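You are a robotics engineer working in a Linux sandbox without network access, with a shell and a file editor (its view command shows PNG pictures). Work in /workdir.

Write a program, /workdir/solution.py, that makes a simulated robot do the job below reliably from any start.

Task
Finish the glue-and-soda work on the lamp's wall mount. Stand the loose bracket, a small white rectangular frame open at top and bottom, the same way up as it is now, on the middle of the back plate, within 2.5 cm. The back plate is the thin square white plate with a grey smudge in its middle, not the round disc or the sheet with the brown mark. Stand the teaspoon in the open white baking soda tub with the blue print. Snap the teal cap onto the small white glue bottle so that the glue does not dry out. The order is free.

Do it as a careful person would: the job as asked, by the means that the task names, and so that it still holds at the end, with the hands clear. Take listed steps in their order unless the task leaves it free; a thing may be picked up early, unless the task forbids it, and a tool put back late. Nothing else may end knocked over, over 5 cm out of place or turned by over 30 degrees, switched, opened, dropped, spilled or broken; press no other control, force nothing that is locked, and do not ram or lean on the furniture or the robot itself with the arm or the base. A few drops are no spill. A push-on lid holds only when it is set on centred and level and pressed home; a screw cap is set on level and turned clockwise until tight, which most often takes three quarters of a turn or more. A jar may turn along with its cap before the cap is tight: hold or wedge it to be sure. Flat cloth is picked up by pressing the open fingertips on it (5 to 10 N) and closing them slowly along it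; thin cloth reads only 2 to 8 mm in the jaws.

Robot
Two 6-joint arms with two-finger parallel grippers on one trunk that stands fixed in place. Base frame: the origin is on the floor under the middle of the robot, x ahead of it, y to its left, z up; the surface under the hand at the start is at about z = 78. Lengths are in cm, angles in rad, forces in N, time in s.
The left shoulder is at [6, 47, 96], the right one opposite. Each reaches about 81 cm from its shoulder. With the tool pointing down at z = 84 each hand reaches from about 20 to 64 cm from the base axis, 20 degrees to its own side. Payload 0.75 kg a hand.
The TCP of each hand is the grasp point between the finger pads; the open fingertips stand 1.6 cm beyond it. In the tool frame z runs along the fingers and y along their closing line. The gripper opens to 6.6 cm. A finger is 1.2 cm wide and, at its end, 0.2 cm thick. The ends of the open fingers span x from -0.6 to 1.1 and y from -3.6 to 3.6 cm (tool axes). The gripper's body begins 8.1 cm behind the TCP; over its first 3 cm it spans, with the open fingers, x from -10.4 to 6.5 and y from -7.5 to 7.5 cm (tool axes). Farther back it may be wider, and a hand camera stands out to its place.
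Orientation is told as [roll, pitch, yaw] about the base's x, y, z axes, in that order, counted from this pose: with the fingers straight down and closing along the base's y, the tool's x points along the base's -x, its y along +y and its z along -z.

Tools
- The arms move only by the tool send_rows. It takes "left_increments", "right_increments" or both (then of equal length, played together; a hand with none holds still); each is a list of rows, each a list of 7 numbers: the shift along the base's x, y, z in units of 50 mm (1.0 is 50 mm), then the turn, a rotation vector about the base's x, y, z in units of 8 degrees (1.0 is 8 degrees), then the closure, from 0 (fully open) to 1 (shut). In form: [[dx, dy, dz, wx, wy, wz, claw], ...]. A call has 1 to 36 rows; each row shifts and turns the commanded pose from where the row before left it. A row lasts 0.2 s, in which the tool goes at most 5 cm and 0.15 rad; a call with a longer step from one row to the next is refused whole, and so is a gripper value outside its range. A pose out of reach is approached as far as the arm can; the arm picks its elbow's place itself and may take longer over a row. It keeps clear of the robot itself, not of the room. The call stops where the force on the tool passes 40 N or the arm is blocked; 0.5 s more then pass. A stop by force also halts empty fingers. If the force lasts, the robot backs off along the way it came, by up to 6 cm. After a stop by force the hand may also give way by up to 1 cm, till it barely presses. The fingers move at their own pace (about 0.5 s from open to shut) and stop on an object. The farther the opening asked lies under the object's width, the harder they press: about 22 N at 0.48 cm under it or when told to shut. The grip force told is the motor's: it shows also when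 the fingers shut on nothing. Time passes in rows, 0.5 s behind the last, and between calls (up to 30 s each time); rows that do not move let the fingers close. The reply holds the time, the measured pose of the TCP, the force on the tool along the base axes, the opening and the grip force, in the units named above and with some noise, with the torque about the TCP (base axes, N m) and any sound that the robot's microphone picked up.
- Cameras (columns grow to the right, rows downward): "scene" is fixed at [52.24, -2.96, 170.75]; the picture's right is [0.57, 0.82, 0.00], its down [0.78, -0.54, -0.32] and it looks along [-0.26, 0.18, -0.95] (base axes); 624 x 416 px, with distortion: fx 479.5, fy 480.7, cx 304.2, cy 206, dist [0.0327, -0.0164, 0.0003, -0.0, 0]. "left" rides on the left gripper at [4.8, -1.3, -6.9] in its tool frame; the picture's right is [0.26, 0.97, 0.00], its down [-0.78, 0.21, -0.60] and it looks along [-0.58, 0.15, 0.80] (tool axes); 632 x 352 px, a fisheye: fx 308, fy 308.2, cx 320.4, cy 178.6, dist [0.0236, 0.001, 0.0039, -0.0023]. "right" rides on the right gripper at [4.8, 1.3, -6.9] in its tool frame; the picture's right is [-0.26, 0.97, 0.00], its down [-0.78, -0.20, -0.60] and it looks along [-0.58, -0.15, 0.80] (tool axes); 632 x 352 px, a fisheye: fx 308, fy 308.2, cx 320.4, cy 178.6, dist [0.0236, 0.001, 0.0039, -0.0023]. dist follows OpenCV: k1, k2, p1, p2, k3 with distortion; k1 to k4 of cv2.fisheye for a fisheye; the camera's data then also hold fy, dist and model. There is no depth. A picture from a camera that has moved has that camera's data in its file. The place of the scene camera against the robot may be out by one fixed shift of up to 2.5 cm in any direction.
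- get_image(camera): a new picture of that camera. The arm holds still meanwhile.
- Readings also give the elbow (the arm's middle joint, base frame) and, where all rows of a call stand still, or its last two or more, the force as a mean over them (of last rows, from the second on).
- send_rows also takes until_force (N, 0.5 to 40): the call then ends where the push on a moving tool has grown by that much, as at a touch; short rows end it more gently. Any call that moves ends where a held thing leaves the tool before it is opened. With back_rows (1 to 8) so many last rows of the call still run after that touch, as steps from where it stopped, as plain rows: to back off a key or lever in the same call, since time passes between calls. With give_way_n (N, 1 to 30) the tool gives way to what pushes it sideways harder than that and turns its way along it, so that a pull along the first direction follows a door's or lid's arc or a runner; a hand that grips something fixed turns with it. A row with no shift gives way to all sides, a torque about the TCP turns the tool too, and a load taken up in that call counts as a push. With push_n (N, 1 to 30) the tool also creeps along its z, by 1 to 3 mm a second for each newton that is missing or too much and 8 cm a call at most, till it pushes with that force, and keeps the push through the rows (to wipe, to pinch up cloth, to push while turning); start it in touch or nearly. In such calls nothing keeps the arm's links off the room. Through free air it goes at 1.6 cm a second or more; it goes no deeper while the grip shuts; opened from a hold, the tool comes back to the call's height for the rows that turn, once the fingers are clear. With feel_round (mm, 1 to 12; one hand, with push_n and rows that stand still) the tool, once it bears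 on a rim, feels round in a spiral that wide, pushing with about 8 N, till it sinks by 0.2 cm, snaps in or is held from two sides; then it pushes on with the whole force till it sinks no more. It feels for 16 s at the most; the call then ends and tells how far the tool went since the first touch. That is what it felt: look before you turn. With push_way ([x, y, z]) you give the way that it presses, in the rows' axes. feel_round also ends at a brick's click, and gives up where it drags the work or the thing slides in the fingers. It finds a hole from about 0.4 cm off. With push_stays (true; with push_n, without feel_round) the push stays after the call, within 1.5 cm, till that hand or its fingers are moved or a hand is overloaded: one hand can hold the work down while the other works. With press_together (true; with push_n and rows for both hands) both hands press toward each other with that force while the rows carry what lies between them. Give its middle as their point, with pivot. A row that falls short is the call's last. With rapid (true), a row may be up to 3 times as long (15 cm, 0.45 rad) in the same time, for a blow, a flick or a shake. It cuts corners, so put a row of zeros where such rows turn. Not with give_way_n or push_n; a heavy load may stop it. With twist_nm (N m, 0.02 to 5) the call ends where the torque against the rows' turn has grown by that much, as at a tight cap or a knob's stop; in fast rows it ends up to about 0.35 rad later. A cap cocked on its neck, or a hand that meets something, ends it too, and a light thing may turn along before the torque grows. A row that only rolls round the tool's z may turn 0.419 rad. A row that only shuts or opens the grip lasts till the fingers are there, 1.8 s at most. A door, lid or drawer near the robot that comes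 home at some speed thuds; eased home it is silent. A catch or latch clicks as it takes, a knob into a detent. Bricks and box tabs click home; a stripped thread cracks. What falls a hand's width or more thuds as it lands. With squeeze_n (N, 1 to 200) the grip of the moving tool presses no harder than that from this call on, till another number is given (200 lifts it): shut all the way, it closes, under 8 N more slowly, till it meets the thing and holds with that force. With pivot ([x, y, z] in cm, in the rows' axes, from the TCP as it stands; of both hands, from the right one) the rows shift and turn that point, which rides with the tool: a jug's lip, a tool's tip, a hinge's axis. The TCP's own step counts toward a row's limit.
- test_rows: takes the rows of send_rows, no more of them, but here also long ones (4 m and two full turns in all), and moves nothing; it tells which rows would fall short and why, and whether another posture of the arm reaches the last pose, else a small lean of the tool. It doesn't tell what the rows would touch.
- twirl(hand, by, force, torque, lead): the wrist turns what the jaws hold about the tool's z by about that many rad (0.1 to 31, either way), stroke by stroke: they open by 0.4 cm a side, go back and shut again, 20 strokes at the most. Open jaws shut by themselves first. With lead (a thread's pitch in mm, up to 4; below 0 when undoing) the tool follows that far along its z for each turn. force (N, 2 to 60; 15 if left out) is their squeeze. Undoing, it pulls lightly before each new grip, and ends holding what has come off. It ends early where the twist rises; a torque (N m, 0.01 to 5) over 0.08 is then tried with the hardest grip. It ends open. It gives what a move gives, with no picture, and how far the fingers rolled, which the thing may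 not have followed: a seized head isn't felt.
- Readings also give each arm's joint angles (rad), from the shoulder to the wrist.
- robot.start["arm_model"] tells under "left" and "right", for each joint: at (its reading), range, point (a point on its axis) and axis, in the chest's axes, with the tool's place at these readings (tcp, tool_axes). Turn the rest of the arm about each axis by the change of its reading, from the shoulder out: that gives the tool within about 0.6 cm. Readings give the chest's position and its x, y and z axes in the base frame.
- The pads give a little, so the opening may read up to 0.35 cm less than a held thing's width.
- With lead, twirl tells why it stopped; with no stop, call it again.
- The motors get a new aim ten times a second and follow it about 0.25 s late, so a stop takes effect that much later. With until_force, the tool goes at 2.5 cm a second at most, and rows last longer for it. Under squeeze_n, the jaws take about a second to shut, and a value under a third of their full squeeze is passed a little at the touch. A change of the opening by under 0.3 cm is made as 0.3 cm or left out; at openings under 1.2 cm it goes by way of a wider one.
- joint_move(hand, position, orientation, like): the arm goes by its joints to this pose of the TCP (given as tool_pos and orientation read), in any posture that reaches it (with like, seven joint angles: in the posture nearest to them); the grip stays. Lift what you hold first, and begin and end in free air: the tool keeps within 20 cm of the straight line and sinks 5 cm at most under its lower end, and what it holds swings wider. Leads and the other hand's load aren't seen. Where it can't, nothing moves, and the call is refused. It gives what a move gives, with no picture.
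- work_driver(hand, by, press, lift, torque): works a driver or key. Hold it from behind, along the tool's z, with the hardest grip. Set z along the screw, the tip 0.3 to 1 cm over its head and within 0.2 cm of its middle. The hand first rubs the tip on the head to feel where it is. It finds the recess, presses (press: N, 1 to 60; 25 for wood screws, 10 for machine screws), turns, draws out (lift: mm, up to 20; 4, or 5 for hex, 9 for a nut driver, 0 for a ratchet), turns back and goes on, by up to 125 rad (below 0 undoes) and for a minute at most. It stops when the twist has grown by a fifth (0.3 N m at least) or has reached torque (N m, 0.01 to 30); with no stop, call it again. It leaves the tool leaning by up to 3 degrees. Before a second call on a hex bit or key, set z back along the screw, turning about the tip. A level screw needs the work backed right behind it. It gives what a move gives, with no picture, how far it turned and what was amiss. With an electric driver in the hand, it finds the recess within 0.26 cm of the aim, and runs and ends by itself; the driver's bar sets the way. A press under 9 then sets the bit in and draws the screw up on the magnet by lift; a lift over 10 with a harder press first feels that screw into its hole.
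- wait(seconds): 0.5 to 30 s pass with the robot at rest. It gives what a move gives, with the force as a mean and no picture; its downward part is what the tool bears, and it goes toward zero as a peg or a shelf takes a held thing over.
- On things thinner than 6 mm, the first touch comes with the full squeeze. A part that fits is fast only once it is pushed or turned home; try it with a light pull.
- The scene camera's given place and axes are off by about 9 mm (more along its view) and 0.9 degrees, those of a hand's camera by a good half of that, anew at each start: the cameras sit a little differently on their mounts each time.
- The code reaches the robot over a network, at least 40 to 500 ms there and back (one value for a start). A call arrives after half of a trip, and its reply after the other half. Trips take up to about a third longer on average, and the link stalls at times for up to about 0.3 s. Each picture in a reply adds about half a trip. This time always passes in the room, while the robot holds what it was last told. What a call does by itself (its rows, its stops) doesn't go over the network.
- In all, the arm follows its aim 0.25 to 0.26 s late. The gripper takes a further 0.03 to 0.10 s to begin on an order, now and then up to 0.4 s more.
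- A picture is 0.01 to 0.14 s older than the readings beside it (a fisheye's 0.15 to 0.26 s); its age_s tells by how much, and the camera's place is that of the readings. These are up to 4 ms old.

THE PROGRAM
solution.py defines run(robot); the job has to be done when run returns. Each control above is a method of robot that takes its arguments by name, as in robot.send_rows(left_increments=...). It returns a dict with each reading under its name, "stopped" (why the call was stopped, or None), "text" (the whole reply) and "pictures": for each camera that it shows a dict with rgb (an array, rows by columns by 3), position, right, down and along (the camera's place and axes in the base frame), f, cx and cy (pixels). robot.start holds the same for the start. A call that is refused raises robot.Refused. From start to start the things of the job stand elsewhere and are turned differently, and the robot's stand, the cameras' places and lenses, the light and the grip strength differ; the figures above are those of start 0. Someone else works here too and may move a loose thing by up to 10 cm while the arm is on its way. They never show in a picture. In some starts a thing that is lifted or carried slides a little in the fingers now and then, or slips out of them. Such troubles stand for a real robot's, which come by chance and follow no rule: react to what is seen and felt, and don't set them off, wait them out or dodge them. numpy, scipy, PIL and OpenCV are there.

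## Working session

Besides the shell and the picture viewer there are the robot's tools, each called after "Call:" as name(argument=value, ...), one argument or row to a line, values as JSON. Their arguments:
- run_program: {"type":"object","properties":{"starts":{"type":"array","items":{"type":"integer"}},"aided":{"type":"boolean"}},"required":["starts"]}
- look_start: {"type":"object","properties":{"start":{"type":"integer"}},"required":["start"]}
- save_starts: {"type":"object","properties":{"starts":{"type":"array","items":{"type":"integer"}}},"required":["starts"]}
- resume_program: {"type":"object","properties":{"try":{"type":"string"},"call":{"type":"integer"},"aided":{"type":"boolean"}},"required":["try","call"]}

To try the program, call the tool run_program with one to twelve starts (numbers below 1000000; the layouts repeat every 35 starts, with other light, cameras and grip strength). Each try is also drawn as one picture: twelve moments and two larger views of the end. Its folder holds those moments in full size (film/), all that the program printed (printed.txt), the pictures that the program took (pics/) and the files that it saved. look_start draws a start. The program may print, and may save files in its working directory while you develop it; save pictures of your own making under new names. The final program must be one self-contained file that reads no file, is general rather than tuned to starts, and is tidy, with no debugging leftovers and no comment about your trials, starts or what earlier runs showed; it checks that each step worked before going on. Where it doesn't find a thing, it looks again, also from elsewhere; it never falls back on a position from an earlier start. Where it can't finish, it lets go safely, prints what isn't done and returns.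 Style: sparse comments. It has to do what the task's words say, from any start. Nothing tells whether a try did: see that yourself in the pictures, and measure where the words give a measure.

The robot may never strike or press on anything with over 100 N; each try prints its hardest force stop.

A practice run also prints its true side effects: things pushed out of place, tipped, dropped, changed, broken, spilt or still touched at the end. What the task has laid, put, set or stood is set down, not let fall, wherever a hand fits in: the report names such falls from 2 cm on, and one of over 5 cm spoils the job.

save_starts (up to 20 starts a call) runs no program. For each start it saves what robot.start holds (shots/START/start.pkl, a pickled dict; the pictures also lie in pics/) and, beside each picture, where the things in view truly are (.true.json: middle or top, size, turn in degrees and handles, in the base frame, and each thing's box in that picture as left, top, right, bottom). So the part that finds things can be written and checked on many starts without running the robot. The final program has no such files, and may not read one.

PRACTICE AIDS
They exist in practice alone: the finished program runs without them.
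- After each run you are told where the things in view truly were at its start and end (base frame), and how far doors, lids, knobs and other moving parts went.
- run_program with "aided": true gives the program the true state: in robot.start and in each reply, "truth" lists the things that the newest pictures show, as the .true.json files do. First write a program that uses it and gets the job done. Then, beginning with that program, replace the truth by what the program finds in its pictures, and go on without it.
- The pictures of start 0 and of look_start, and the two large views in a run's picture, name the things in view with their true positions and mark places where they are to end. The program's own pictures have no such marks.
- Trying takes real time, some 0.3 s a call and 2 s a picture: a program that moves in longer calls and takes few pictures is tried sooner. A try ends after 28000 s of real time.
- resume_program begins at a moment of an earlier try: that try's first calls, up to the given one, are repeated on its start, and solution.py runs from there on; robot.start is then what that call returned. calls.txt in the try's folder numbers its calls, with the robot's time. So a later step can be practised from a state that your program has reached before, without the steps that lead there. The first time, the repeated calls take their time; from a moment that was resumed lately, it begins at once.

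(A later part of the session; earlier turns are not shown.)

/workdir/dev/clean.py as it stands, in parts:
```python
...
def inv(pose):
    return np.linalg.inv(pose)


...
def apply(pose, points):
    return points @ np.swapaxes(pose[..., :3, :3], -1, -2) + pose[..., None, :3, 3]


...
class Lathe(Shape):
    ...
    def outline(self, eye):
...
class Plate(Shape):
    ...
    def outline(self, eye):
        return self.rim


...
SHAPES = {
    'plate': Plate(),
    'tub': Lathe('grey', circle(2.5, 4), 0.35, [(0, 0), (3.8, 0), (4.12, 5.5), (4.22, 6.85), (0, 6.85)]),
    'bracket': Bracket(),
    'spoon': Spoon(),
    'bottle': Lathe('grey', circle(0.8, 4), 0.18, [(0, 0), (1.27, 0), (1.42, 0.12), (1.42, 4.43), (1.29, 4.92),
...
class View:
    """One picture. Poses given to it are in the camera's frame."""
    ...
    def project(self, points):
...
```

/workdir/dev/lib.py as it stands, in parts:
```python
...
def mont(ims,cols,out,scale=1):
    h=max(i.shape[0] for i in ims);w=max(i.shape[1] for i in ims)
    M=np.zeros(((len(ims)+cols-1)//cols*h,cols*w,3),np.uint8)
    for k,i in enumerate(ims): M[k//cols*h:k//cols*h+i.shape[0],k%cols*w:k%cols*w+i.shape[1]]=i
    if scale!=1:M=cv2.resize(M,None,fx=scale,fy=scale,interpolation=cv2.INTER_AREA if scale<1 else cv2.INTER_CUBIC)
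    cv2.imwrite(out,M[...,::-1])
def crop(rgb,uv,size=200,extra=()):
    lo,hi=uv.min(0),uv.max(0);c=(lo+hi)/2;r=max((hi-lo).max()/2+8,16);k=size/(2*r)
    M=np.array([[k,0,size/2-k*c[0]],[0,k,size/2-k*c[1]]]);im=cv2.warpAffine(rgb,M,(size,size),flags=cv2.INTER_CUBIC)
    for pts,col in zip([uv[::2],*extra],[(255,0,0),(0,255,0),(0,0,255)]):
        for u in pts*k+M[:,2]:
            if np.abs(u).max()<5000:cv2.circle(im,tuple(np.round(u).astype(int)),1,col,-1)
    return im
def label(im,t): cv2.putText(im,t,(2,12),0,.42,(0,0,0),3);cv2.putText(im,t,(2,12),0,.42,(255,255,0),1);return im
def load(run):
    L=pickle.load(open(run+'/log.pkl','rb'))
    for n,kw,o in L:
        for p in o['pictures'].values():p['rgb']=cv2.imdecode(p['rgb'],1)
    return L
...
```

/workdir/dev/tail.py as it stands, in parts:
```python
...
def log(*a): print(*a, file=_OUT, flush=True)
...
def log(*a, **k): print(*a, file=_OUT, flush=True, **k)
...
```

```bash
cd /workdir && cat src/d_arm.py src/e_world.py
```

```text
# The robot

class Setback(Exception):
    """A step did not go as planned; the job starts again from a fresh look."""


class Belief:
    """Kalman filter over named errors of six numbers each."""

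    def __init__(self, names):
        self.block = {name: slice(6 * i, 6 * i + 6) for i, name in enumerate(names)}
        self.mean, self.cov = np.zeros(6 * len(names)), np.zeros((6 * len(names),) * 2)

    def __getitem__(self, name):
        return self.mean[self.block[name]]

    def reset(self, name, sigma, axes=np.eye(3), keep=0.0):
        block, axes = self.block[name], np.kron(np.eye(2), axes)
        self.mean[block] *= keep
        self.cov[block] *= keep
        self.cov[:, block] *= keep
        self.cov[block, block] += (1 - keep ** 2) * axes @ np.diag(np.square(sigma)) @ axes.T

    def tie(self, name, slopes):
        """Lets an error share in others."""
        mix = np.eye(len(self.mean))
        mix[self.block[name]] += slopes
        self.cov = mix @ self.cov @ mix.T

    def attach(self, frame, name, offset=np.eye(4)):
        """A frame is a pose and its slopes against all errors. Returns one fixed to it up to the named error."""
        pose, slopes = frame[0] @ offset @ motion(self[name]), frame[1].copy()
        slopes[:, self.block[name]] += adjoint(pose)
        return pose, slopes

    def origin(self):
        return np.eye(4), np.zeros((6, len(self.mean)))

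    def update(self, slopes, spread, fit):
        gain = self.cov @ slopes.T @ inv(np.eye(6) + fit.information @ spread)
        self.mean += gain @ fit.pull
        self.cov -= gain @ fit.information @ slopes @ self.cov
        self.cov = (self.cov + self.cov.T) / 2


class Arm:
    LOW = np.array([-2.6, -1.55, 0.2, -2.85, 0.22, -2.85])
    HIGH = np.array([2.6, 1.36, 2.8, 2.85, 2.08, 2.85])
    BODY = np.vstack([np.c_[grid(np.linspace(-8.9, 5, 7), np.linspace(-6, 6, 6), [-9.6]), np.full(42, 1.5)],
                      np.c_[grid(np.linspace(-7.4, 3.5, 4), [-4.5, 0, 4.5], [-13]), np.full(12, 3.0)],
                      [(0, 0, -17, 4.5)]])

    def __init__(self, robot, side, belief):
        self.robot, self.side, self.belief = robot, side, belief
        model = robot.start['arm_model'][side]
        points = np.vstack([np.array(model['point'])[1:6:2], model['tcp']])
        self.shoulder, self.lengths = points[0] + robot.start['chest position'], norm(np.diff(points, axis=0))
        self.claw, self.joints, self.practised = 0.0, None, False
        belief.reset((side, 'joints'), np.array([0.8, 0.8, 0.8, 2.3, 1.6, 2.8]) * DEG)
        belief.reset((side, 'mount'), [0.6, 0.6, 0.6, 0.008, 0.008, 0.008])
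        self.read(robot.start)
        self.mount = inv(self.links(self.joints)[2]) @ View(robot.start['pictures'][side]).pose

    def links(self, joints):
        """Poses of the elbow, the wrist and the tool."""
        q, reach = np.moveaxis(joints, -1, 0), shift(np.outer(self.lengths, Z))
        elbow = shift(self.shoulder) @ turn(2, q[0]) @ turn(1, q[1]) @ reach[0]
        wrist = elbow @ turn(1, q[2]) @ reach[1]
        return elbow, wrist, wrist @ turn(2, q[3]) @ turn(1, q[4]) @ turn(2, q[5]) @ reach[2]

    def angles(self, tool):
        upper, fore, hand = self.lengths
        wrist = tool[..., :3, 3] - hand * tool[..., :3, 2] - self.shoulder
        span = norm(wrist)
        bend = np.arccos(np.clip((span ** 2 - upper ** 2 - fore ** 2) / (2 * upper * fore), -1, 1))
        waist = np.arctan2(wrist[..., 1], wrist[..., 0])
        lean = np.arccos(wrist[..., 2] / span) - np.arctan2(fore * np.sin(bend), upper + fore * np.cos(bend))
        rest = turn(1, -lean - bend) @ turn(2, -waist) @ tool
        return np.stack([waist, lean, bend, np.arctan2(rest[..., 1, 2], rest[..., 0, 2]),
                         np.arccos(np.clip(rest[..., 2, 2], -1, 1)),
                         np.arctan2(rest[..., 2, 1], -rest[..., 2, 0])], -1)

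    def frame(self):
        """Where the tool truly is, as far as is known."""
        joints = self.joints + self.belief[self.side, 'joints']
        pose, slopes = self.links(joints)[2], self.belief.origin()[1]
        nudged = self.links(joints + 1e-5 * np.eye(6))[2]
        slopes[:, self.belief.block[self.side, 'joints']] = twist_of(nudged @ inv(pose)).T / 1e-5
        return self.belief.attach((pose, slopes), (self.side, 'drift'))

    @property
    def pose(self):
        return self.frame()[0]

    def solve(self, goal):
        """The true joint angles that bring the tool to a goal."""
        return self.angles(goal @ inv(motion(self.belief[self.side, 'drift'])))

    def strain(self, goals):
        joints = self.solve(goals)
        margin = np.minimum(joints - self.LOW, self.HIGH - joints)
        cost = 6 * (np.maximum(0.35 - margin, 0) ** 2).sum(-1) + 0.03 * (joints[..., [3, 5]] ** 2).sum(-1)
        return np.where(margin.min(-1) > 0, cost, np.inf)

    def balls(self, joints, width):
        """Centres and radii of balls that fill the forearm and the gripper."""
        _, wrist, tool = self.links(joints)
        fingers = np.vstack(Fingers(width).solids)
        forearm = apply(wrist, np.outer(np.arange(0, -25, -5), Z))
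        centres = np.concatenate([forearm, apply(tool, self.BODY[:, :3]), apply(tool, fingers)], -2)
        return centres, np.r_[np.full(5, 5.0), self.BODY[:, 3], np.zeros(len(fingers))]

    def locate(self, tool):
        joints = self.angles(tool)
        keep = 0 if self.joints is None else np.exp(-np.abs(joints - self.joints).sum())
        self.belief.reset((self.side, 'drift'), [0.15, 0.15, 0.15, 0.005, 0.005, 0.005], keep=keep)
        self.joints = joints

    def read(self, reply):
        self.reply, self.width = reply, reply[self.side + '_width']
        self.force = np.array(reply[self.side + '_ft_force'])
        tool = shift(reply[self.side + '_tool_pos'])
        tool[:3, :3] = Rotation.from_euler('xyz', reply[self.side + '_orientation']).as_matrix()
        self.locate(tool @ DOWN)

    def play(self, steps, rests=1, **options):
        steps = np.vstack([steps, np.zeros((rests, 6))])
        rows = np.c_[steps[:, :3] / 5, steps[:, 3:] / (8 * DEG), np.full(len(steps), self.claw)]
        for part in np.array_split(rows, 1 + (len(rows) - 1) // 36):
            self.read(self.robot.send_rows(**{self.side + '_increments': part.tolist()}, **options))
            if self.reply['stopped']:
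                return False
        return True

    def follow(self, route, pace=4.0, **options):
        """Moves along a dense route of true joint angles, gently at its ends."""
        def steps(joints):
            tools = self.links(joints - self.belief[self.side, 'joints'])[2]
            return np.c_[np.diff(tools[:, :3, 3], axis=0), twist_of(tools[1:] @ inv(tools[:-1]))[:, 3:]]

        fine = steps(route)
        effort = np.r_[0, np.cumsum(np.maximum(norm(fine[:, :3]) / pace, norm(fine[:, 3:]) / 0.14) + 1e-9)]
        time = np.linspace(0, 1, 1 + int(np.ceil(1.3 * effort[-1])))
        marks = effort[-1] * (time - 0.25 * np.sin(2 * np.pi * time) / (2 * np.pi))
        return self.play(steps(np.stack([np.interp(marks, effort, joint) for joint in route.T], 1)), **options)

    def route(self, goal, lift=0.0):
        """From here to a goal by the joints, with the shoulder raised in between."""
        start, end = self.solve(self.pose), self.solve(goal)
        up = lift * np.eye(6)[1]
        return np.vstack([np.linspace(start, start - up, 5)[:-1], np.linspace(start - up, end - up, 25),
                          np.linspace(end - up, end, 5)[1:]])

    def move(self, goal, pace=4.0, **options):
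        return self.follow(self.route(goal), pace, **options)

    def grip(self, width, force=200):
        self.claw = float(np.clip(1 - width / 6.6, 0, 1))
        self.play(np.zeros((0, 6)), rests=7, squeeze_n=force)


# What is where

GOOD = 0.3  # merit of a fit that counts as a sighting
PLATFORM = (19, 85)  # front and top of the robot's own stand


class Thing:
    def __init__(self, name, belief):
        self.name, self.shape, self.belief = name, SHAPES[name], belief
        self.base, self.holder, self.mistakes = None, None, []

    def frame(self):
        return self.belief.attach(self.holder.frame() if self.holder else self.belief.origin(), self.name, self.base)

    @property
    def pose(self):
        return self.frame()[0]

    def put(self, pose, sigma, holder=None):
        """Sets the pose anew; sigma is along the base's axes, or along the tool's if it is held."""
        self.holder, self.base = holder, inv(holder.pose) @ pose if holder else pose
        self.belief.reset(self.name, sigma, self.base[:3, :3].T)


class World:
    AREA = (21, 69, -46, 50)

    def __init__(self, robot):
        self.robot = robot
        sides = ('left', 'right')
        self.belief = Belief(['scene', *SHAPES] + [(s, part) for s in sides for part in ('joints', 'drift', 'mount')])
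        self.belief.reset('scene', [1.5, 1.5, 2, 0.015, 0.015, 0.015])
        self.arms = [Arm(robot, side, self.belief) for side in sides]
        self.things = {name: Thing(name, self.belief) for name in SHAPES}
        self.clutter = np.zeros((0, 3))
        self.view = self.viewer = None

    def known(self):
        return [thing for thing in self.things.values() if thing.base is not None]

    def shoot(self, arm=None):
        name = arm.side if arm else 'scene'
        self.view, self.viewer = View(self.robot.get_image(camera=name)['pictures'][name]), arm
        if arm:
            arm.locate(self.view.pose @ inv(arm.mount))

    def camera(self):
        arm = self.viewer
        if arm:
            return self.belief.attach(arm.frame(), (arm.side, 'mount'), arm.mount)
        return self.belief.attach(self.belief.origin(), 'scene', self.view.pose)

    def mask(self, thing, distance=np.inf):
        """Pixels that neither the fingers nor nearer things cover."""
        eye, solids = inv(self.camera()[0]), []
        if self.viewer:
            solids += [apply(eye @ self.viewer.pose, finger) for finger in Fingers(self.viewer.width).solids]
        for other in self.known():
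            points = apply(eye @ other.pose, other.shape.hull)
            if other is not thing and other.name not in ('plate', 'spoon') and norm(points.mean(0)) < distance:
                solids += [points] * int(points[:, 2].min() > 0)
        return self.view.without(solids)

    def measure(self, shape, frame, free, least):
        """Fits a shape near its frame in the newest picture; a fit of enough merit goes into the belief."""
        camera = self.camera()
        pose, slopes = inv(camera[0]) @ frame[0], adjoint(inv(frame[0])) @ (frame[1] - camera[1])
        spread = slopes @ self.belief.cov @ slopes.T + np.diag([0.025] * 3 + [0.004] * 3) ** 2
        fit = self.view.track(shape, pose, spread, free)
        merit = fit.merit if fit and fit.seen > 0.3 and fit.surprise < 30 else 0
        if merit > least:
            self.belief.update(slopes, spread, fit)
        return merit

    def spot(self, thing, least=GOOD):
        middle = apply(inv(self.camera()[0]) @ thing.pose, thing.shape.hull).mean(0)
        if middle[2] < 0.3 * norm(middle):
            return 0
        return self.measure(thing.shape, thing.frame(), self.mask(thing, norm(middle)), least)

    def look(self, arm=None):
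        """Takes a picture and returns the names of the things found where they were expected, the clearest first."""
        self.shoot(arm)
        things = sorted(self.known(), key=lambda thing: -self.spot(thing, np.inf))
        return [thing.name for thing in things if self.spot(thing) > GOOD]

    def hunt(self, thing, area=AREA):
        """Searches the newest picture for a thing whose place is not known."""
        camera, slopes = self.camera()
        table = inv(camera) @ shift(TABLE * Z)
        if not self.view.colours:
            self.view.classify(table, self.mask(thing, 0))
        for fit in self.view.hunt(thing.shape, table, thing.shape.rests, area, self.mask(thing)):
            pose = camera @ fit.pose
            rest = max(thing.shape.rests, key=lambda rest: rest[2, :3] @ pose[2, :3])
            sight = pose[:3, 3] - camera[:3, 3]
            place = camera[:3, 3] + sight * (TABLE + rest[2, 3] - camera[2, 3]) / sight[2] - rest[2, 3] * Z
            if fit.merit > 0.55 and all(norm(place - other) > 2 for other in thing.mistakes):
                thing.put(shift(place) @ turn(2, heading(pose @ inv(rest))) @ rest, [0.4, 0.4, 0.01, 0, 0, 0.1])
                along = adjoint(inv(thing.pose)) @ slopes
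                upright = np.kron(np.eye(2), thing.pose[2:3, :3])
                self.belief.tie(thing.name, (np.diag([1, 1, 1, 0, 0, 0]) - upright[:1].T @ upright[:1]) @ along)
                self.spot(thing)
                return True
        return False

    def survey(self):
        """With the arms aside, checks every thing from above and notes what else stands on the table."""
        for arm in self.arms:
            self.park(arm)
        found = self.look()
        lost = [thing for thing in self.things.values() if thing.name not in found and not thing.holder]
        for thing in lost:
            thing.base = None
        self.view.classify(inv(self.camera()[0]) @ shift(TABLE * Z), self.view.free)
        for thing in lost:
            self.hunt(thing)
        eye = inv(self.camera()[0])
        solids = [apply(eye @ thing.pose, thing.shape.hull) for thing in self.known()]
        odd = blurred(self.view.without(solids, 8) * (1 - self.view.colours['bare']), 2)
        points = grid(np.arange(24, 78, 1.5), np.arange(-45, 60, 1.5), TABLE + np.arange(1, 12, 2.5))
        feet = points * [1, 1, 0] + TABLE * Z
        self.clutter = points[(sample(odd, self.view.project(apply(eye, points))) > 0.6)
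                              & (sample(blurred(odd, 6), self.view.project(apply(eye, feet))) > 0.15)]

    def gaps(self, arm, joints, width, ignore=()):
        """Clearance of the arm and its load from the table and the things, and from the clutter."""
        centres, radii = arm.balls(joints, width)
        heights = (centres[..., 2] - radii)[:, radii > 0]
        clouds = [np.zeros((1, 3))]
        for thing in self.known():
            if thing.name not in ignore and thing.holder is arm:
                load = apply(arm.links(joints)[2] @ inv(arm.pose) @ thing.pose, thing.shape.cloud[::2])
                centres, radii = np.hstack([centres, load]), np.r_[radii, np.zeros(load.shape[1])]
                heights = np.hstack([heights, load[..., 2]])
            elif thing.name not in ignore:
                clouds.append(apply(thing.pose, thing.shape.cloud))
        floor = np.where(centres[..., 0] - radii < PLATFORM[0], centres[..., 2] - radii - PLATFORM[1], 9).min(1)
        hard, soft = ((cKDTree(np.vstack(points)).query(centres, distance_upper_bound=9)[0] - radii).min(1)
                      for points in (clouds, [clouds[0], self.clutter]))
        return np.minimum(hard, np.minimum(floor, heights.min(1) - TABLE)), soft

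    def cost(self, arm, goals, width, ignore=(), least=0.5):
        cost = arm.strain(goals)
        able = np.isfinite(cost)
        if able.any():
            hard, soft = self.gaps(arm, arm.solve(goals[able]), width, ignore)
            cost[able] += np.where(hard < least, np.inf, 3 * ramp(hard, least + 2, least) ** 2) + 2 * ramp(soft, 2, 0)
        return cost

    def travel(self, arm, goal):
        """Goes to a goal by the lowest route that is clear."""
        routes = [arm.route(goal, lift) for lift in (0, 0.08, 0.16, 0.26, 0.4)]
        risks = []
        for route in routes:
            hard, soft = self.gaps(arm, route, arm.width)
            risks.append(ramp(min(3, hard[0], hard[-1]) - hard.min(), 0.3, 3) * 10
                         + ramp(min(2, soft[0], soft[-1]) - soft.min(), 0.3, 3) * 3)
        if not arm.follow(routes[np.argmin(np.array(risks) + 0.05 * np.arange(len(routes)))]):
            raise Setback('the arm was stopped on its way')

    def park(self, arm):
        goal = pointing([30, np.copysign(52, arm.shoulder[1]), TABLE + 27], 0, 0)
        if norm(arm.pose[:3, 3] - goal[:3, 3]) > 6:
            self.travel(arm, goal)

    def take_over(self, arm):
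        for other in self.arms:
            if other is not arm:
                self.park(other)

    def overlook(self, arm, point, swing=None, distance=18):
        """Looks at a point from some way off, if asked with the hand swung from the arm's own heading."""
        self.take_over(arm)
        out = point - arm.shoulder
        yaw, tilt = grid(np.arange(-120, 121, 15), np.arange(-20, 71, 10)).T * DEG
        goals = pointing(point, np.arctan2(out[1], out[0]) + yaw, tilt) @ shift([0.3 * distance - 2.7, 0, -distance])
        cost = self.cost(arm, goals, arm.width, least=2) + 1.5 * tilt ** 2
        cost += 0.1 * norm(arm.solve(goals) - arm.joints) ** 2 if swing is None else 2 * (yaw - swing) ** 2
        if not np.isfinite(cost.min()):
            raise Setback('no view of the place')
        self.travel(arm, goals[cost.argmin()])
        return self.look(arm)

    def learn_fingers(self, arm):
        for width in (0, 6.6):
            arm.grip(width)
            self.shoot(arm)
            self.measure(Fingers(arm.width), arm.frame(), self.view.free, GOOD)

    def practise(self, arm, things):
        """Learns the errors of an arm from its own fingers and from views of things."""
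        if not arm.practised:
            self.learn_fingers(arm)
            for thing, swing in zip(things * 2, (0, -0.9, 0.9)):
                self.overlook(arm, thing.pose[:3, 3] + 2 * Z, swing)
            arm.practised = True

    def confirm(self, arm, thing):
        if thing.name not in self.look(arm):
            raise Setback(f'the {thing.name} is not where it was')
```

```bash
cd /workdir && cat src/f_jobs.py && cat mk.sh && cat dev/tail.py && cat dev/lib.py
```

```text
# The jobs

PAD = 0.38  # the middle of the finger pads along the tool's x
TIP = 1.5  # the fingertips along the tool's z


class Job:
    """Takes a thing to its target."""
    tilts = np.arange(-45, 46, 15)

    def __init__(self, world):
        self.world, self.thing, self.target = world, world.things[self.names[0]], world.things[self.names[1]]

    def grasps(self):
        """Tool poses on the thing as it lies, and their costs."""
        pose = self.thing.pose
        axis = pose[:3, 2 * self.thing.shape.round]
        yaws = np.arange(0, 360, 15) * DEG if abs(axis[2]) > 0.9 else np.arctan2(axis[1], axis[0]) + np.array([0, np.pi])
        yaw, tilt = grid(yaws, self.tilts * DEG).T
        tools = pointing(apply(pose, np.array([self.spot]))[0], yaw, tilt) @ shift([-PAD, 0, self.depth - TIP])
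        lowest = apply(tools, np.array([(PAD - 0.5, 0, TIP), (PAD + 0.5, 0, TIP)]))[..., 2].min(1)
        return shift(np.outer(np.maximum(TABLE + 0.1 - lowest, 0), Z)) @ tools, 1.5 * tilt ** 2

    def endings(self, arm, grasp):
        """Tool poses that bring the thing to its goals with this grasp, and their costs."""
        goals, cost = self.goals()
        tools = goals @ grasp
        cost = cost + self.world.cost(arm, tools, self.opening, self.names) + arm.strain(shift(self.hover * Z) @ tools)
        return tools, cost + 0.5 * (1 + tools[:, 2, 2])

    def plan(self):
        tools, base = self.grasps()
        grasps, options = inv(self.thing.pose) @ tools, []
        for arm in self.world.arms:
            costs = base + sum(self.world.cost(arm, tools @ shift(-back * Z), self.opening, self.names[:1]) * share
                               for back, share in ((0, 1), (4, 0.3), (9, 0.3)))
            for i in np.argsort(costs)[:min(30, np.isfinite(costs).sum())]:
                ends, cost = self.endings(arm, grasps[i])
                cost += 0.03 * norm(arm.solve(ends) - arm.solve(tools[i])) ** 2
                options.append((costs[i] + cost.min(), arm, grasps[i]))
        best = min(options, key=lambda option: option[0], default=[np.inf])
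        if not np.isfinite(best[0]):
            raise Setback(f'no arm can take the {self.thing.name} to the {self.target.name}')
        return best[1:]

    def pick(self):
        world, thing = self.world, self.thing
        arm, grasp = self.plan()
        world.take_over(arm)
        world.practise(arm, [self.target, thing])
        arm.grip(self.opening)
        world.travel(arm, thing.pose @ grasp @ shift(-9 * Z))
        world.confirm(arm, thing)
        for back in (5, 3, 1.5, 0.6, 0):
            if not arm.move(thing.pose @ grasp @ shift(-back * Z), 1.5):
                raise Setback(f'the hand met something on its way to the {thing.name}')
            if back in (5, 3):
                world.confirm(arm, thing)
        arm.grip(0, self.squeeze)
        if not self.widths[0] < arm.width < self.widths[1]:
            raise Setback(f'the fingers missed the {thing.name}')
        held = inv(arm.pose) @ thing.pose
        held[1, 3] -= apply(held, np.array([self.spot]))[0, 1]
        thing.put(arm.pose @ held, self.slack, arm)
        arm.move(shift((self.hover + 2) * Z) @ arm.pose, 2)
        world.look(arm)

    def aim(self, arm):
        """Picks the goal for the thing in hand, relative to the target."""
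        grasp = inv(self.thing.pose) @ arm.pose
        tools, cost = self.endings(arm, grasp)
        cost += 0.03 * norm(arm.solve(tools) - arm.joints) ** 2
        if not np.isfinite(cost.min()):
            raise Setback(f'the {self.target.name} is out of reach')
        self.goal = inv(self.target.pose) @ tools[cost.argmin()] @ inv(grasp)

    def above(self, arm, height):
        return shift(height * Z) @ self.target.pose @ self.goal @ inv(self.thing.pose) @ arm.pose

    def let_go(self, arm):
        pose = self.thing.pose
        arm.grip(self.opening)
        self.thing.put(pose, [0.3, 0.3, 0.2, 0.03, 0.03, 0.05])
        arm.move(arm.pose @ shift(-8 * Z), 2)


class BracketJob(Job):
    names, task = ('bracket', 'plate'), 'stand the bracket on the back plate'
    spot, depth, opening, squeeze, widths = (0, 0, 3), 1.2, 5.8, 12, (3.3, 4.4)
    slack, hover = [0.2, 0.05, 0.2, 0.01, 0.05, 0.02], 4

    def goals(self):
        yaws = np.arange(0, 360, 15) * DEG
        return self.target.pose @ shift(0.2 * Z) @ turn(2, yaws), 0 * yaws

    def deliver(self, arm):
        self.aim(arm)
        self.world.travel(arm, self.above(arm, self.hover))
        self.world.confirm(arm, self.target)
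        for height in (2, 1, 0.3, -0.1):
            arm.move(self.above(arm, height), 1.5)
        self.let_go(arm)
        self.world.look(arm)


class CapJob(Job):
    names, task = ('cap', 'bottle'), 'snap the cap onto the glue bottle'
    spot, depth, opening, squeeze, widths = (0, 0, 2.1), 0.7, 3.2, 200, (0.7, 1.7)
    slack, hover = [0.15, 0.04, 0.15, 0.02, 0.06, 0.02], 7
    seat = 6.3

    def goals(self):
        yaws = np.arange(0, 360, 15) * DEG
        return self.target.pose @ shift(self.seat * Z) @ turn(2, yaws), 0 * yaws

    def deliver(self, arm):
        self.aim(arm)
        self.world.travel(arm, self.above(arm, self.hover))
        self.world.confirm(arm, self.target)
        for height in (5, 4, 3.3, 2.8, 2.3, 1.8, 1.2, 0.6):
            arm.move(self.above(arm, height), 1)
            self.world.look(arm)
        for _ in range(8):
            going = arm.play(np.array([[0, 0, -0.3, 0, 0, 0]]), rests=3)
            self.world.look(arm)
            if not going or arm.force[2] > 32:
                break
        arm.play(np.array([[0, 0, 1, 0, 0, 0]]), rests=3)
        self.let_go(arm)
        self.world.look(arm)


class SpoonJob(Job):
    names, task = ('spoon', 'tub'), 'stand the teaspoon in the soda tub'
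    spot, depth, opening, squeeze, widths = (-2, 0, 0.6), 0.5, 3.0, 200, (0.15, 1.2)
    slack, hover = [0.2, 0.05, 0.15, 0.05, 0.06, 0.03], 9

    def goals(self):
        yaw, pitch, roll = grid(np.arange(0, 360, 20), [52, 62], np.arange(-90, 91, 30)).T * DEG
        tips = self.target.pose @ turn(2, yaw) @ shift([1.5, 0, 0.7])
        return tips @ turn(1, pitch) @ turn(0, roll) @ shift([-7, 0, -0.7]), 0.2 * roll ** 2

    def deliver(self, arm):
        self.aim(arm)
        self.world.travel(arm, self.above(arm, self.hover))
        self.world.look(arm)
        for height in (7, 4, 2, 0.8, 0):
            arm.move(self.above(arm, height), 1.5)
            self.world.look(arm)
        self.let_go(arm)
        self.world.overlook(arm, self.target.pose[:3, 3] + 4 * Z)


def run(robot):
    world = World(robot)
    world.survey()
    for kind in (BracketJob, CapJob, SpoonJob):
        job = kind(world)
        try:
            job.pick()
            job.deliver(job.thing.holder)
        except Setback as setback:
            print(setback)
    world.survey()
cd /workdir; cat src/[a-y]_*.py > dev/clean.py; cat dev/clean.py $1 dev/tail.py > solution.py; python3 -c "import ast;ast.parse(open('solution.py').read())"


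# ---- development tail ----
import pickle as _pk, time as _time, traceback as _tb
np.set_printoptions(precision=2, suppress=True, linewidth=220)
_OUT = open('out.txt', 'w')
_LOG = []
_NAMES = {'plate':'back plate','tub':'soda tub','bracket':'bracket box','bottle':'instant glue bottle','cap':'glue cap','spoon':'teaspoon'}
def log(*a): print(*a, file=_OUT, flush=True)
class _Rec:
    def __init__(s, r):
        s.r = r; s.start = r.start; s.Refused = r.Refused; s.n = 0; s.truth = {}; s.note('start', {}, r.start)
    def note(s, name, kw, out):
        o = dict(out); o['pictures'] = {c: {**p, 'rgb': cv2.imencode('.webp', p['rgb'], [cv2.IMWRITE_WEBP_QUALITY, 101])[1]} for c, p in out.get('pictures', {}).items()}
        _LOG.append((name, kw, o))
        if out.get('pictures'): s.truth = {t['name']: t for t in out.get('truth') or []}
    def __getattr__(s, name):
        def call(**kw):
            out = getattr(s.r, name)(**kw); s.n += 1; s.note(name, kw, out); s.last = out
            return out
        return call
_FITS = []; _LASTFIT = {}
def _wrap(cls, name, after):
    f = getattr(cls, name)
    def g(self, *a, **k):
        out = f(self, *a, **k); after(self, out, *a, **k); return out
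    setattr(cls, name, g)
def _tr(v, fit, shape, *a):
    if fit: _LASTFIT[shape] = fit
_wrap(View, 'track', _tr)
_wrap(World, 'shoot', lambda *a: _LASTFIT.clear())
def _centre(t): return apply(t.pose, (t.shape.hull.min(0) + t.shape.hull.max(0))[None] / 2)[0]
def _look(w, found, arm=None):
    o = ''
    for t in w.known():
        f = _LASTFIT.get(t.shape)
        if f and (f.seen > .25 or t.holder): o += f" {'+' if t.name in found else '-'}{t.name[:3]}{'H' * bool(t.holder)} {f.merit:.2f}/{f.seen:.1f}/{f.surprise:.0f}"
    log(f'#{_R.n} LOOK', arm.side if arm else 'scene', o)
    _FITS.append((_R.n, [(t.name, t.name in found, inv(w.camera()[0]) @ t.pose, _LASTFIT.get(t.shape)) for t in w.known()]))
    for t in w.known():
        T = _R.truth.get(_NAMES[t.name])
        if T and t.holder:
            j = {'cap': 'bottle', 'spoon': 'tub', 'bracket': 'plate'}[t.name]; U = _R.truth.get(_NAMES[j])
            log('      held', t.name, 'est', _centre(t), 'tilt', round(np.arccos(t.pose[2, 2]) / DEG, 1), 'true', T['centre'], T['tilt'], *(['| rel est', _centre(t) - _centre(w.things[j]), 'true', np.subtract(T['centre'], U['centre']), 'tgt tilt', U['tilt']] if U and w.things[j].base is not None else []))
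_wrap(World, 'look', _look)
def _play(a, ok, steps, *r, **k):
    x = {k: v for k, v in a.reply.items() if not k.startswith(('left', 'right', 'chest', 'text', 'truth', 'pict', 'stopped', 'time', 'stops so')) or 'reach' in k}
    log(f'#{_R.n} {a.side[0]} n={len(steps)}', a.pose[:3, 3], 'w', a.width, 'F', a.force, a.reply['stopped'] or '', x or '', end=' ')
    log() if not getattr(a, 'goal', 0) else None
def log(*a, **k): print(*a, file=_OUT, flush=True, **k)
_wrap(Arm, 'play', _play)
_f = Arm.follow
def _follow(a, route, *r, **k):
    a.goal = 1; out = _f(a, route, *r, **k); a.goal = 0; g = a.links(route[-1])[2] @ motion(a.belief[a.side, 'drift'])
    log('err', a.pose[:3, 3] - g[:3, 3], round(norm(twist_of(inv(g) @ a.pose)[3:]) / DEG, 1)); return out
Arm.follow = _follow
_wrap(World, 'hunt', lambda w, ok, t, *a: log('HUNT', t.name, ok and t.pose[:3, 3], (_R.truth.get(_NAMES[t.name]) or {}).get('centre')))
_wrap(Job, 'plan', lambda j, o: log('PLAN', j.thing.name, o[0].side, o[0].solve(j.thing.pose @ o[1]), 'tool z', (j.thing.pose @ o[1])[:3, 2], 'x', (j.thing.pose @ o[1])[:3, 0]))
_wrap(Job, 'aim', lambda j, o, a: log('AIM', j.thing.name, a.solve(j.above(a, 0)), 'tool z', j.above(a, 0)[:3, 2], 'x', j.above(a, 0)[:3, 0]))
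_si = Setback.__init__
Setback.__init__ = lambda s, m: (log('SETBACK', m), _si(s, m))[1]
_run = run
def run(robot):
    global _R
    _R = _Rec(robot); t0 = _time.process_time()
    try: _run(_R)
    except Exception: log(_tb.format_exc()); print(_tb.format_exc()[-600:])
    log('cpu', round(_time.process_time() - t0), 'calls', _R.n)
    _pk.dump(_LOG, open('log.pkl', 'wb')); _pk.dump([(n, [(a, b, c, f and (f.pose, f.merit, f.seen)) for a, b, c, f in L]) for n, L in _FITS], open('fits.pkl', 'wb'))
import glob,pickle,json,sys,time
exec(''.join(open(f).read() for f in sorted(glob.glob('/workdir/src/[a-y]_*.py'))))
np.set_printoptions(precision=2,suppress=True,linewidth=200)
NAMES={'plate':'back plate','tub':'soda tub','bracket':'bracket box','bottle':'instant glue bottle','cap':'glue cap','spoon':'teaspoon'}
def truth(s):
    T={}
    for k in (s%35,s%35+35):
      for c in ['scene','left','right']:
        try:
          for t in json.load(open(f'/workdir/shots/{k}/pics/000_{c}.true.json'))['things']:T.setdefault(t['name'],t)
        except FileNotFoundError:pass
    return T
def tpose(n,t): return shift([*t['centre'][:2],78])@turn(2,(t['yaw']+90*(n=='bracket'))*DEG)
def draw(rgb,uvs,s=2):
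    im=cv2.resize(rgb,None,fx=s,fy=s,interpolation=cv2.INTER_CUBIC)
    for uv,c in zip(uvs,[(255,0,0),(0,255,0),(0,0,255),(255,255,0),(255,0,255),(0,255,255)]*5):
        for u in uv:
            if np.abs(u).max()<2000:cv2.circle(im,tuple(np.round((u+.5)*s-.5).astype(int)),1 if s>2 else 0,c,-1)
    return im
def mont(ims,cols,out,scale=1):
    h=max(i.shape[0] for i in ims);w=max(i.shape[1] for i in ims)
    M=np.zeros(((len(ims)+cols-1)//cols*h,cols*w,3),np.uint8)
    for k,i in enumerate(ims): M[k//cols*h:k//cols*h+i.shape[0],k%cols*w:k%cols*w+i.shape[1]]=i
    if scale!=1:M=cv2.resize(M,None,fx=scale,fy=scale,interpolation=cv2.INTER_AREA if scale<1 else cv2.INTER_CUBIC)
    cv2.imwrite(out,M[...,::-1])
def crop(rgb,uv,size=200,extra=()):
    lo,hi=uv.min(0),uv.max(0);c=(lo+hi)/2;r=max((hi-lo).max()/2+8,16);k=size/(2*r)
    M=np.array([[k,0,size/2-k*c[0]],[0,k,size/2-k*c[1]]]);im=cv2.warpAffine(rgb,M,(size,size),flags=cv2.INTER_CUBIC)
    for pts,col in zip([uv[::2],*extra],[(255,0,0),(0,255,0),(0,0,255)]):
        for u in pts*k+M[:,2]:
            if np.abs(u).max()<5000:cv2.circle(im,tuple(np.round(u).astype(int)),1,col,-1)
    return im
def label(im,t): cv2.putText(im,t,(2,12),0,.42,(0,0,0),3);cv2.putText(im,t,(2,12),0,.42,(255,255,0),1);return im
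def load(run):
    L=pickle.load(open(run+'/log.pkl','rb'))
    for n,kw,o in L:
        for p in o['pictures'].values():p['rgb']=cv2.imdecode(p['rgb'],1)
    return L
def scenes():
    out=[]
    for s in (0,3,12,26):out.append((s,dict(pickle.load(open(f'runs/004_start{s}/log.pkl','rb')))['park']['pictures']['scene'],None))
    seen=set()
    for r in sorted(glob.glob('runs/*_start*/log.pkl')):
        s=int(r.split('start')[1].split('/')[0])
        if int(r[5:8])<6 or s in seen:continue
        seen.add(s);L=pickle.load(open(r,'rb'))
        p=next(o['pictures']['scene'] for n,kw,o in L[1:] if 'scene' in o['pictures']);p['rgb']=cv2.imdecode(p['rgb'],1);out.append((s,p,None))
    for s in range(40):out.append((s,pickle.load(open(f'shots/{s}/start.pkl','rb'))['pictures']['scene'],{t['name'] for t in json.load(open(f'shots/{s}/pics/000_scene.true.json'))['things']}))
    return out
```

View /workdir/runs/007_start0/film.png

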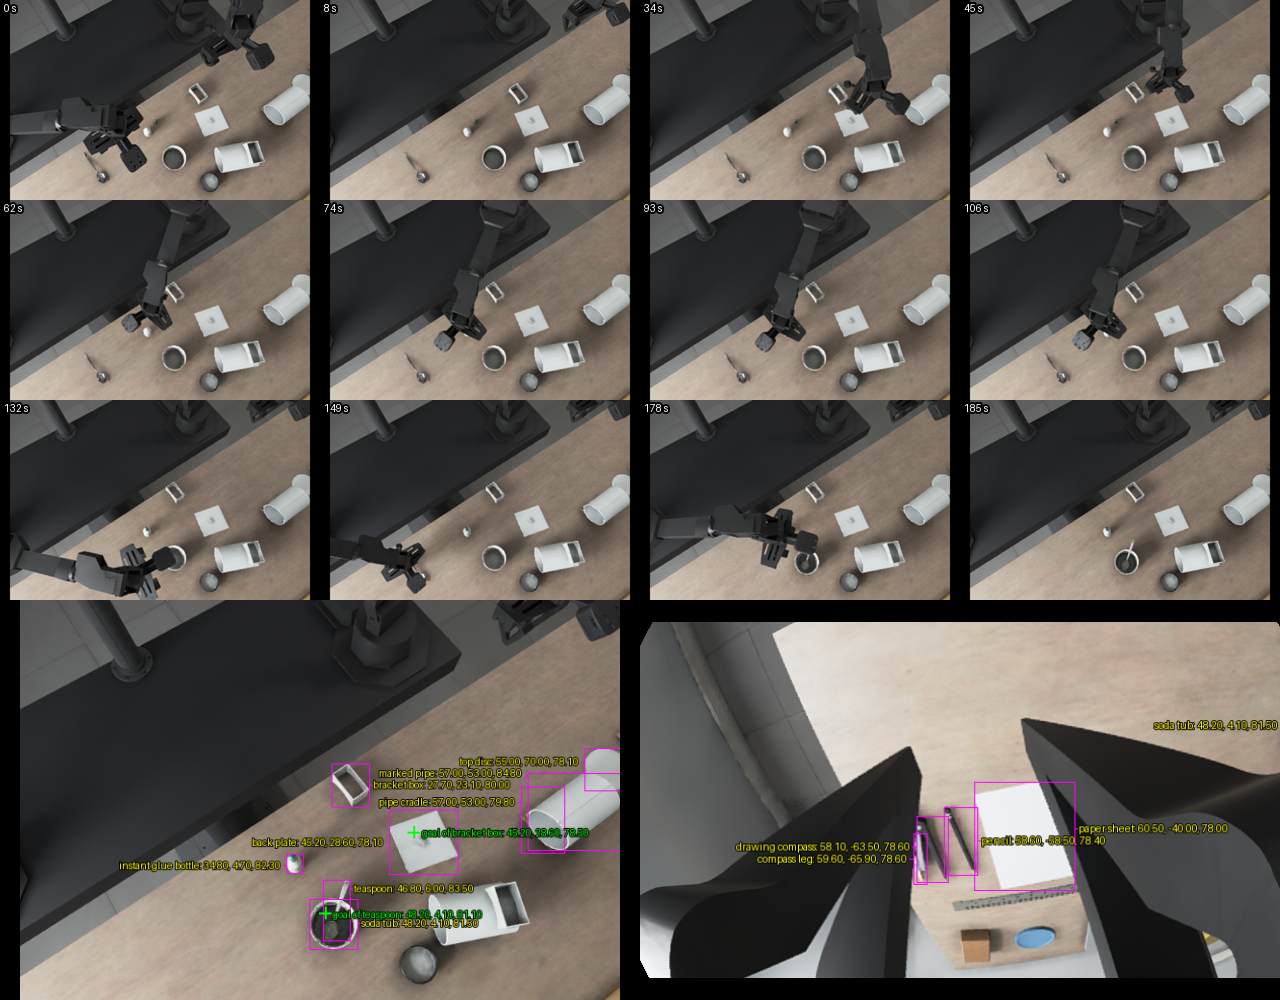

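```bash
cd /workdir && ls runs runs/007_start0 runs/007_start0/pics runs/007_start0/film; cat runs/007_start0/printed.txt | tail -30; python3 -c "
import pickle
s=pickle.load(open('shots/0/start.pkl','rb'))
print(s['arm_model']['left']); print(s['text'][:3000])"; cat shots/0/pics/000_scene.true.json | head -c 3000
```

```text
runs:
003_start0
004_start0
004_start12
004_start26
004_start3
005_start0
006_start105
006_start106
006_start107
006_start108
006_start109
006_start110
006_start111
006_start112
006_start113
006_start114
006_start115
006_start116
007_start0

runs/007_start0:
calls.txt
film
film.png
fits.pkl
log.pkl
out.txt
pics
printed.txt
solution.py

runs/007_start0/film:
00_0s.png
01_8s.png
02_34s.png
03_45s.png
04_62s.png
05_74s.png
06_93s.png
07_106s.png
08_132s.png
09_149s.png
10_178s.png
11_185s.png

runs/007_start0/pics:
000_left.json
000_left.png
000_right.json
000_right.png
000_scene.json
000_scene.png
004_scene.json
004_scene.png
007_left.json
007_left.png
009_left.json
009_left.png
012_left.json
012_left.png
014_left.json
014_left.png
017_left.json
017_left.png
020_left.json
020_left.png
023_left.json
023_left.png
027_left.json
027_left.png
030_left.json
030_left.png
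032_left.json
032_left.png
040_left.json
040_left.png
042_left.json
042_left.png
045_left.json
045_left.png
047_left.json
047_left.png
049_left.json
049_left.png
052_left.json
052_left.png
054_left.json
054_left.png
056_left.json
056_left.png
059_left.json
059_left.png
061_left.json
061_left.png
063_left.json
063_left.png
066_left.json
066_left.png
068_left.json
068_left.png
070_left.json
070_left.png
073_left.json
073_left.png
075_left.json
075_left.png
077_left.json
077_left.png
080_left.json
080_left.png
085_left.json
085_left.png
089_right.json
089_right.png
091_right.json
091_right.png
094_right.json
094_right.png
096_right.json
096_right.png
099_right.json
099_right.png
102_right.json
102_right.png
105_right.json
105_right.png
107_right.json
107_right.png
114_right.json
114_right.png
116_right.json
116_right.png
119_right.json
119_right.png
121_right.json
121_right.png
123_right.json
123_right.png
125_right.json
125_right.png
128_right.json
128_right.png
133_right.json
133_right.png
135_scene.json
135_scene.png
the bracket is not where it was
{'at': [0.51662, -0.08796, 0.0, 1.50796, -0.00157, 1.73294, 0.514], 'range': [[-3.05433, 3.05433], [-1.81514, 1.22173], [0.0, 0.0], [0.03491, 3.10669], [-3.05433, 3.05433], [-1.8326, 2.19911], [-3.05433, 3.05433]], 'point': [[6.0, 47.0, -4.8], [6.0, 47.0, 0.0], [6.0, 47.0, 0.0], [8.87, 45.37, 30.41], [26.06, 35.6, 33.41], [34.66, 30.72, 34.91], [34.56, 30.79, 24.44]], 'axis': [[0.0, 0.0, -1.0], [0.494, 0.8695, 0.0], [0.0, 0.0, 0.0], [0.494, 0.8695, 0.0], [-0.8596, 0.4884, -0.1501], [0.4938, 0.8696, 0.0015], [0.0092, -0.0069, 0.9999]], 'slides': [False, False, False, False, False, False, False], 'tcp': [34.48, 30.86, 14.94], 'tool_axes': [[-1.0, 0.0016, 0.0084], [0.0016, 1.0, 0.0069], [-0.0084, 0.0069, -0.9999]]}
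time: 0.0
left_tool_pos: [34.52, 30.85, 110.93]
left_orientation: [0.007, 0.009, -0.001]
left_ft_force: [0.6, 0.6, -1.1]
left_ft_torque: [0.03, 0.01, 0.0]
left_width: 6.6
left_grasp_force: 0.0
left_joint angles: [0.517, -0.087, 0.0, 1.508, -0.002, 1.733, 0.513]
left_elbow: [8.91, 45.39, 126.4]
right_tool_pos: [35.18, -3.93, 103.36]
right_orientation: [-0.012, 0.007, 0.0]
right_ft_force: [0.2, 0.5, 0.4]
right_ft_torque: [-0.02, 0.02, 0.05]
right_width: 6.6
right_grasp_force: 0.0
right_joint angles: [0.976, 0.67, 0.0, 0.648, 0.0, 1.84, 0.974]
right_elbow: [19.1, -27.7, 115.81]
chest position: [-0.01, -0.01, 95.99]
chest axes: [[1.0, -0.0002, 0.0], [0.0002, 1.0, 0.0], [0.0, 0.0, 1.0]]
{"time_s": 0.0, "things": [{"name": "bracket box", "centre": [33.5, 30.5, 80.0], "size": [4.0, 7.0, 4.0], "yaw": -90.0, "tilt": 0, "foot_top_z": [78.0, 82.0], "box": [371, 173, 412, 217]}, {"name": "back plate", "centre": [45.2, 28.6, 78.1], "size": [10.0, 10.6, 0.2], "yaw": -15.0, "tilt": 0, "foot_top_z": [78.0, 78.2], "box": [384, 218, 455, 285]}, {"name": "teaspoon", "centre": [34.2, -18.7, 78.7], "size": [14.0, 2.9, 1.4], "yaw": 5.0, "tilt": 0, "foot_top_z": [78.0, 79.4], "handles": [[32.3, -18.9, 78.7]], "box": [153, 316, 200, 382]}, {"name": "soda tub", "centre": [48.6, 7.1, 81.5], "size": [8.4, 8.4, 6.9], "yaw": 48.0, "tilt": 0, "foot_top_z": [78.0, 84.9], "box": [316, 302, 366, 354]}, {"name": "instant glue bottle", "centre": [34.8, 4.8, 82.3], "size": [2.8, 2.8, 8.6], "yaw": -157.0, "tilt": 0, "foot_top_z": [78.0, 86.6], "box": [277, 264, 294, 284]}, {"name": "glue cap", "centre": [33.0, 10.0, 79.4], "size": [1.4, 1.4, 2.8], "yaw": -90.0, "tilt": 0, "foot_top_z": [78.0, 80.8], "box": [300, 248, 307, 257]}, {"name": "pipe lamp body", "centre": [60.8, 26.0, 83.6], "size": [12.9, 8.9, 11.2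], "yaw": -114.0, "tilt": 0, "foot_top_z": [78.0, 89.2], "box": [425, 293, 531, 360]}, {"name": "small powder cup", "centre": [62.3, 12.8, 79.6], "size": [6.4, 6.4, 3.3], "yaw": -90.0, "tilt": 0, "foot_top_z": [78.0, 81.3], "box": [394, 359, 434, 400]}, {"name": "marked pipe", "centre": [57.0, 53.0, 84.8], "size": [12.9, 8.9, 8.9], "yaw": -90.0, "tilt": 0, "foot_top_z": [80.3, 89.2], "box": [528, 180, 624, 260]}]}
```

```bash
cd /workdir && cat > dev/pv.py <<'E'
import sys
sys.path.insert(0,'/workdir/dev')
from lib import *
# usage: pv.py run out cols scale n1 n2 ... ; draws fitted outlines (green found / red not)
run=sys.argv[1];out=sys.argv[2];cols=int(sys.argv[3]);sc=float(sys.argv[4]);ns=[a for a in sys.argv[5:]]
L=pickle.load(open(run+'/log.pkl','rb'));F=dict(pickle.load(open(run+'/fits.pkl','rb')))
ims=[]
for a in ns:
    n=int(a.split(':')[0]);name=a.split(':')[1] if ':' in a else None
    p=dict(list(L[n][2]['pictures'].values())[0]);p['rgb']=cv2.imdecode(p['rgb'],1);v=View(p)
    im=p['rgb'].copy()
    if name:
        t=[t for t in F[n] if t[0]==name][0];e=SHAPES[name].outline(inv(t[2])[:3,3]);uv=v.project(apply(t[2],e[:,:3]))
        ex=[]
        if t[3]:e2=SHAPES[name].outline(inv(t[3][0])[:3,3]);ex=[v.project(apply(t[3][0],e2[::2,:3]))]
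        im=crop(im,uv,int(sc),ex);ims.append(label(im,f'{n} {name} {t[3][1] if t[3] else 0:.2f}'));continue
    for nm,ok,pose,f in F.get(n,[]):
        e=SHAPES[nm].outline(inv(pose)[:3,3]);P=apply(pose,e[::2,:3])
        if len(P) and P[:,2].min()>0:
            for u in v.project(P):
                if 0<=u[0]<im.shape[1]-1 and 0<=u[1]<im.shape[0]-1: im[int(u[1]+.5),int(u[0]+.5)]=(0,255,0) if ok else (255,0,0)
    ims.append(label(im,str(n)))
mont(ims,cols,out,sc if sc<10 else 1)
E
grep -n "LOOK\|AIM\|PLAN" runs/007_start0/out.txt | cut -c1-150 | sed -n 12,60p
```

```text
38:#31 LOOK left  +tub 0.70/0.7/1 +capH 0.60/0.4/1
40:AIM cap [-0.98  0.86  1.01 -0.01  1.27  0.33] tool z [-0.   -0.01 -1.  ] x [-0.27  0.96 -0.01]
42:#33 LOOK left  +tub 0.79/1.0/0 +bot 0.51/1.0/2 +capH 0.64/0.4/1
45:#35 LOOK left  +tub 0.78/1.0/1 +bot 0.52/1.0/1 +capH 0.66/0.4/0
48:#37 LOOK left  +tub 0.77/1.0/0 +bot 0.50/1.0/0 +capH 0.67/0.5/0
51:#39 LOOK left  +tub 0.75/1.0/2 +bot 0.48/0.9/0 +capH 0.67/0.5/0
54:#41 LOOK left  +tub 0.75/1.0/0 +bot 0.52/0.9/0 +capH 0.67/0.5/0
57:#43 LOOK left  +tub 0.76/1.0/0 +bot 0.52/0.8/0 +capH 0.67/0.5/0
60:#45 LOOK left  +tub 0.74/1.0/0 +bot 0.54/0.7/0 +capH 0.67/0.5/0
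63:#47 LOOK left  +tub 0.75/0.9/0 +bot 0.53/0.7/0 +capH 0.67/0.5/0
66:#49 LOOK left  +tub 0.75/0.9/0 +bot 0.52/0.7/0 +capH 0.67/0.5/0
69:#51 LOOK left  +tub 0.75/0.9/0 +bot 0.54/0.7/0 +capH 0.66/0.5/0
72:#53 LOOK left  +tub 0.75/0.9/0 +bot 0.53/0.7/5 +capH 0.66/0.5/0
75:#55 LOOK left  +tub 0.74/0.9/0 +bot 0.54/0.7/1 +capH 0.64/0.5/0
78:#57 LOOK left  +tub 0.73/0.9/0 +bot 0.52/0.7/0 +capH 0.64/0.5/1
81:#59 LOOK left  +tub 0.74/0.9/0 +bot 0.53/0.7/1 +capH 0.60/0.5/0
84:#61 LOOK left  +tub 0.74/0.9/0 +bot 0.51/0.7/2 +capH 0.52/0.5/1
87:#63 LOOK left  +tub 0.74/0.9/0 +bot 0.50/0.7/2 +capH 0.50/0.5/5
90:#65 LOOK left  +tub 0.74/0.9/0 +bot 0.52/0.7/0 +capH 0.49/0.5/5
95:#69 LOOK left  +tub 0.77/0.9/1 +bot 0.54/0.7/1 +cap 0.68/1.0/1
96:PLAN spoon right [0.81 0.6  1.78 0.   0.77 0.73] tool z [ 0.  0. -1.] x [-1.   -0.08  0.  ]
101:#76 LOOK right  -pla 0.03/0.5/15 +tub 0.70/1.0/2 -cap -0.09/1.0/27
103:#78 LOOK right  +spo 0.64/0.9/2 +bot 0.74/0.7/10 +cap 0.75/0.5/5
105:#80 LOOK right  +pla 0.78/1.0/7 +tub 0.85/1.0/0 +cap 0.84/1.0/0
108:#83 LOOK right  +spo 0.63/0.7/0
110:#85 LOOK right  +spo 0.63/0.8/3
112:#87 LOOK right  +spo 0.64/0.9/1
118:#93 LOOK right  -spoH -0.00/0.2/1
120:AIM spoon [0.79 1.13 0.87 1.18 0.59 1.27] tool z [ 0.11  0.84 -0.54] x [-0.3   0.54  0.78]
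122:#95 LOOK right  +pla 0.62/1.0/1 -bra -0.02/1.0/0 -spoH 0.03/0.2/0
125:#97 LOOK right  +pla 0.66/1.0/1 -bra -0.04/0.9/0 -spoH -0.00/0.2/5
128:#99 LOOK right  +pla 0.71/0.7/0 -bra -0.09/0.3/0 -spoH 0.00/0.2/6
131:#101 LOOK right  +pla 0.63/0.5/1 -spoH -0.01/0.2/6
134:#103 LOOK right  +pla 0.44/0.4/0 -spoH 0.02/0.2/0
137:#105 LOOK right  +pla 0.45/0.4/1 -spoH 0.02/0.2/0
142:#109 LOOK right  +pla 0.83/0.8/2 -tub -0.00/0.9/0 -bra -0.04/0.9/0 -spo 0.21/1.0/16
144:#111 LOOK scene  +pla 0.88/1.0/0 -tub 0.04/1.0/0 -bra -0.05/1.0/0 -spo 0.09/1.0/1 +bot 0.81/0.6/2 +cap 0.71/1.0/0
```

```bash
cd /workdir && python3 dev/pv.py runs/007_start0 pics/a.png 3 0.8 28 33 41 49 61 69 87 93 95 101 105 109
```

```text
Traceback (most recent call last):
  File "/workdir/dev/pv.py", line 10, in <module>
    p=dict(list(L[n][2]['pictures'].values())[0]);p['rgb']=cv2.imdecode(p['rgb'],1);v=View(p)
           ~~~~~~~~~~~~~~~~~~~~~~~~~~~~~~~~~~^^^
IndexError: list index out of range
```

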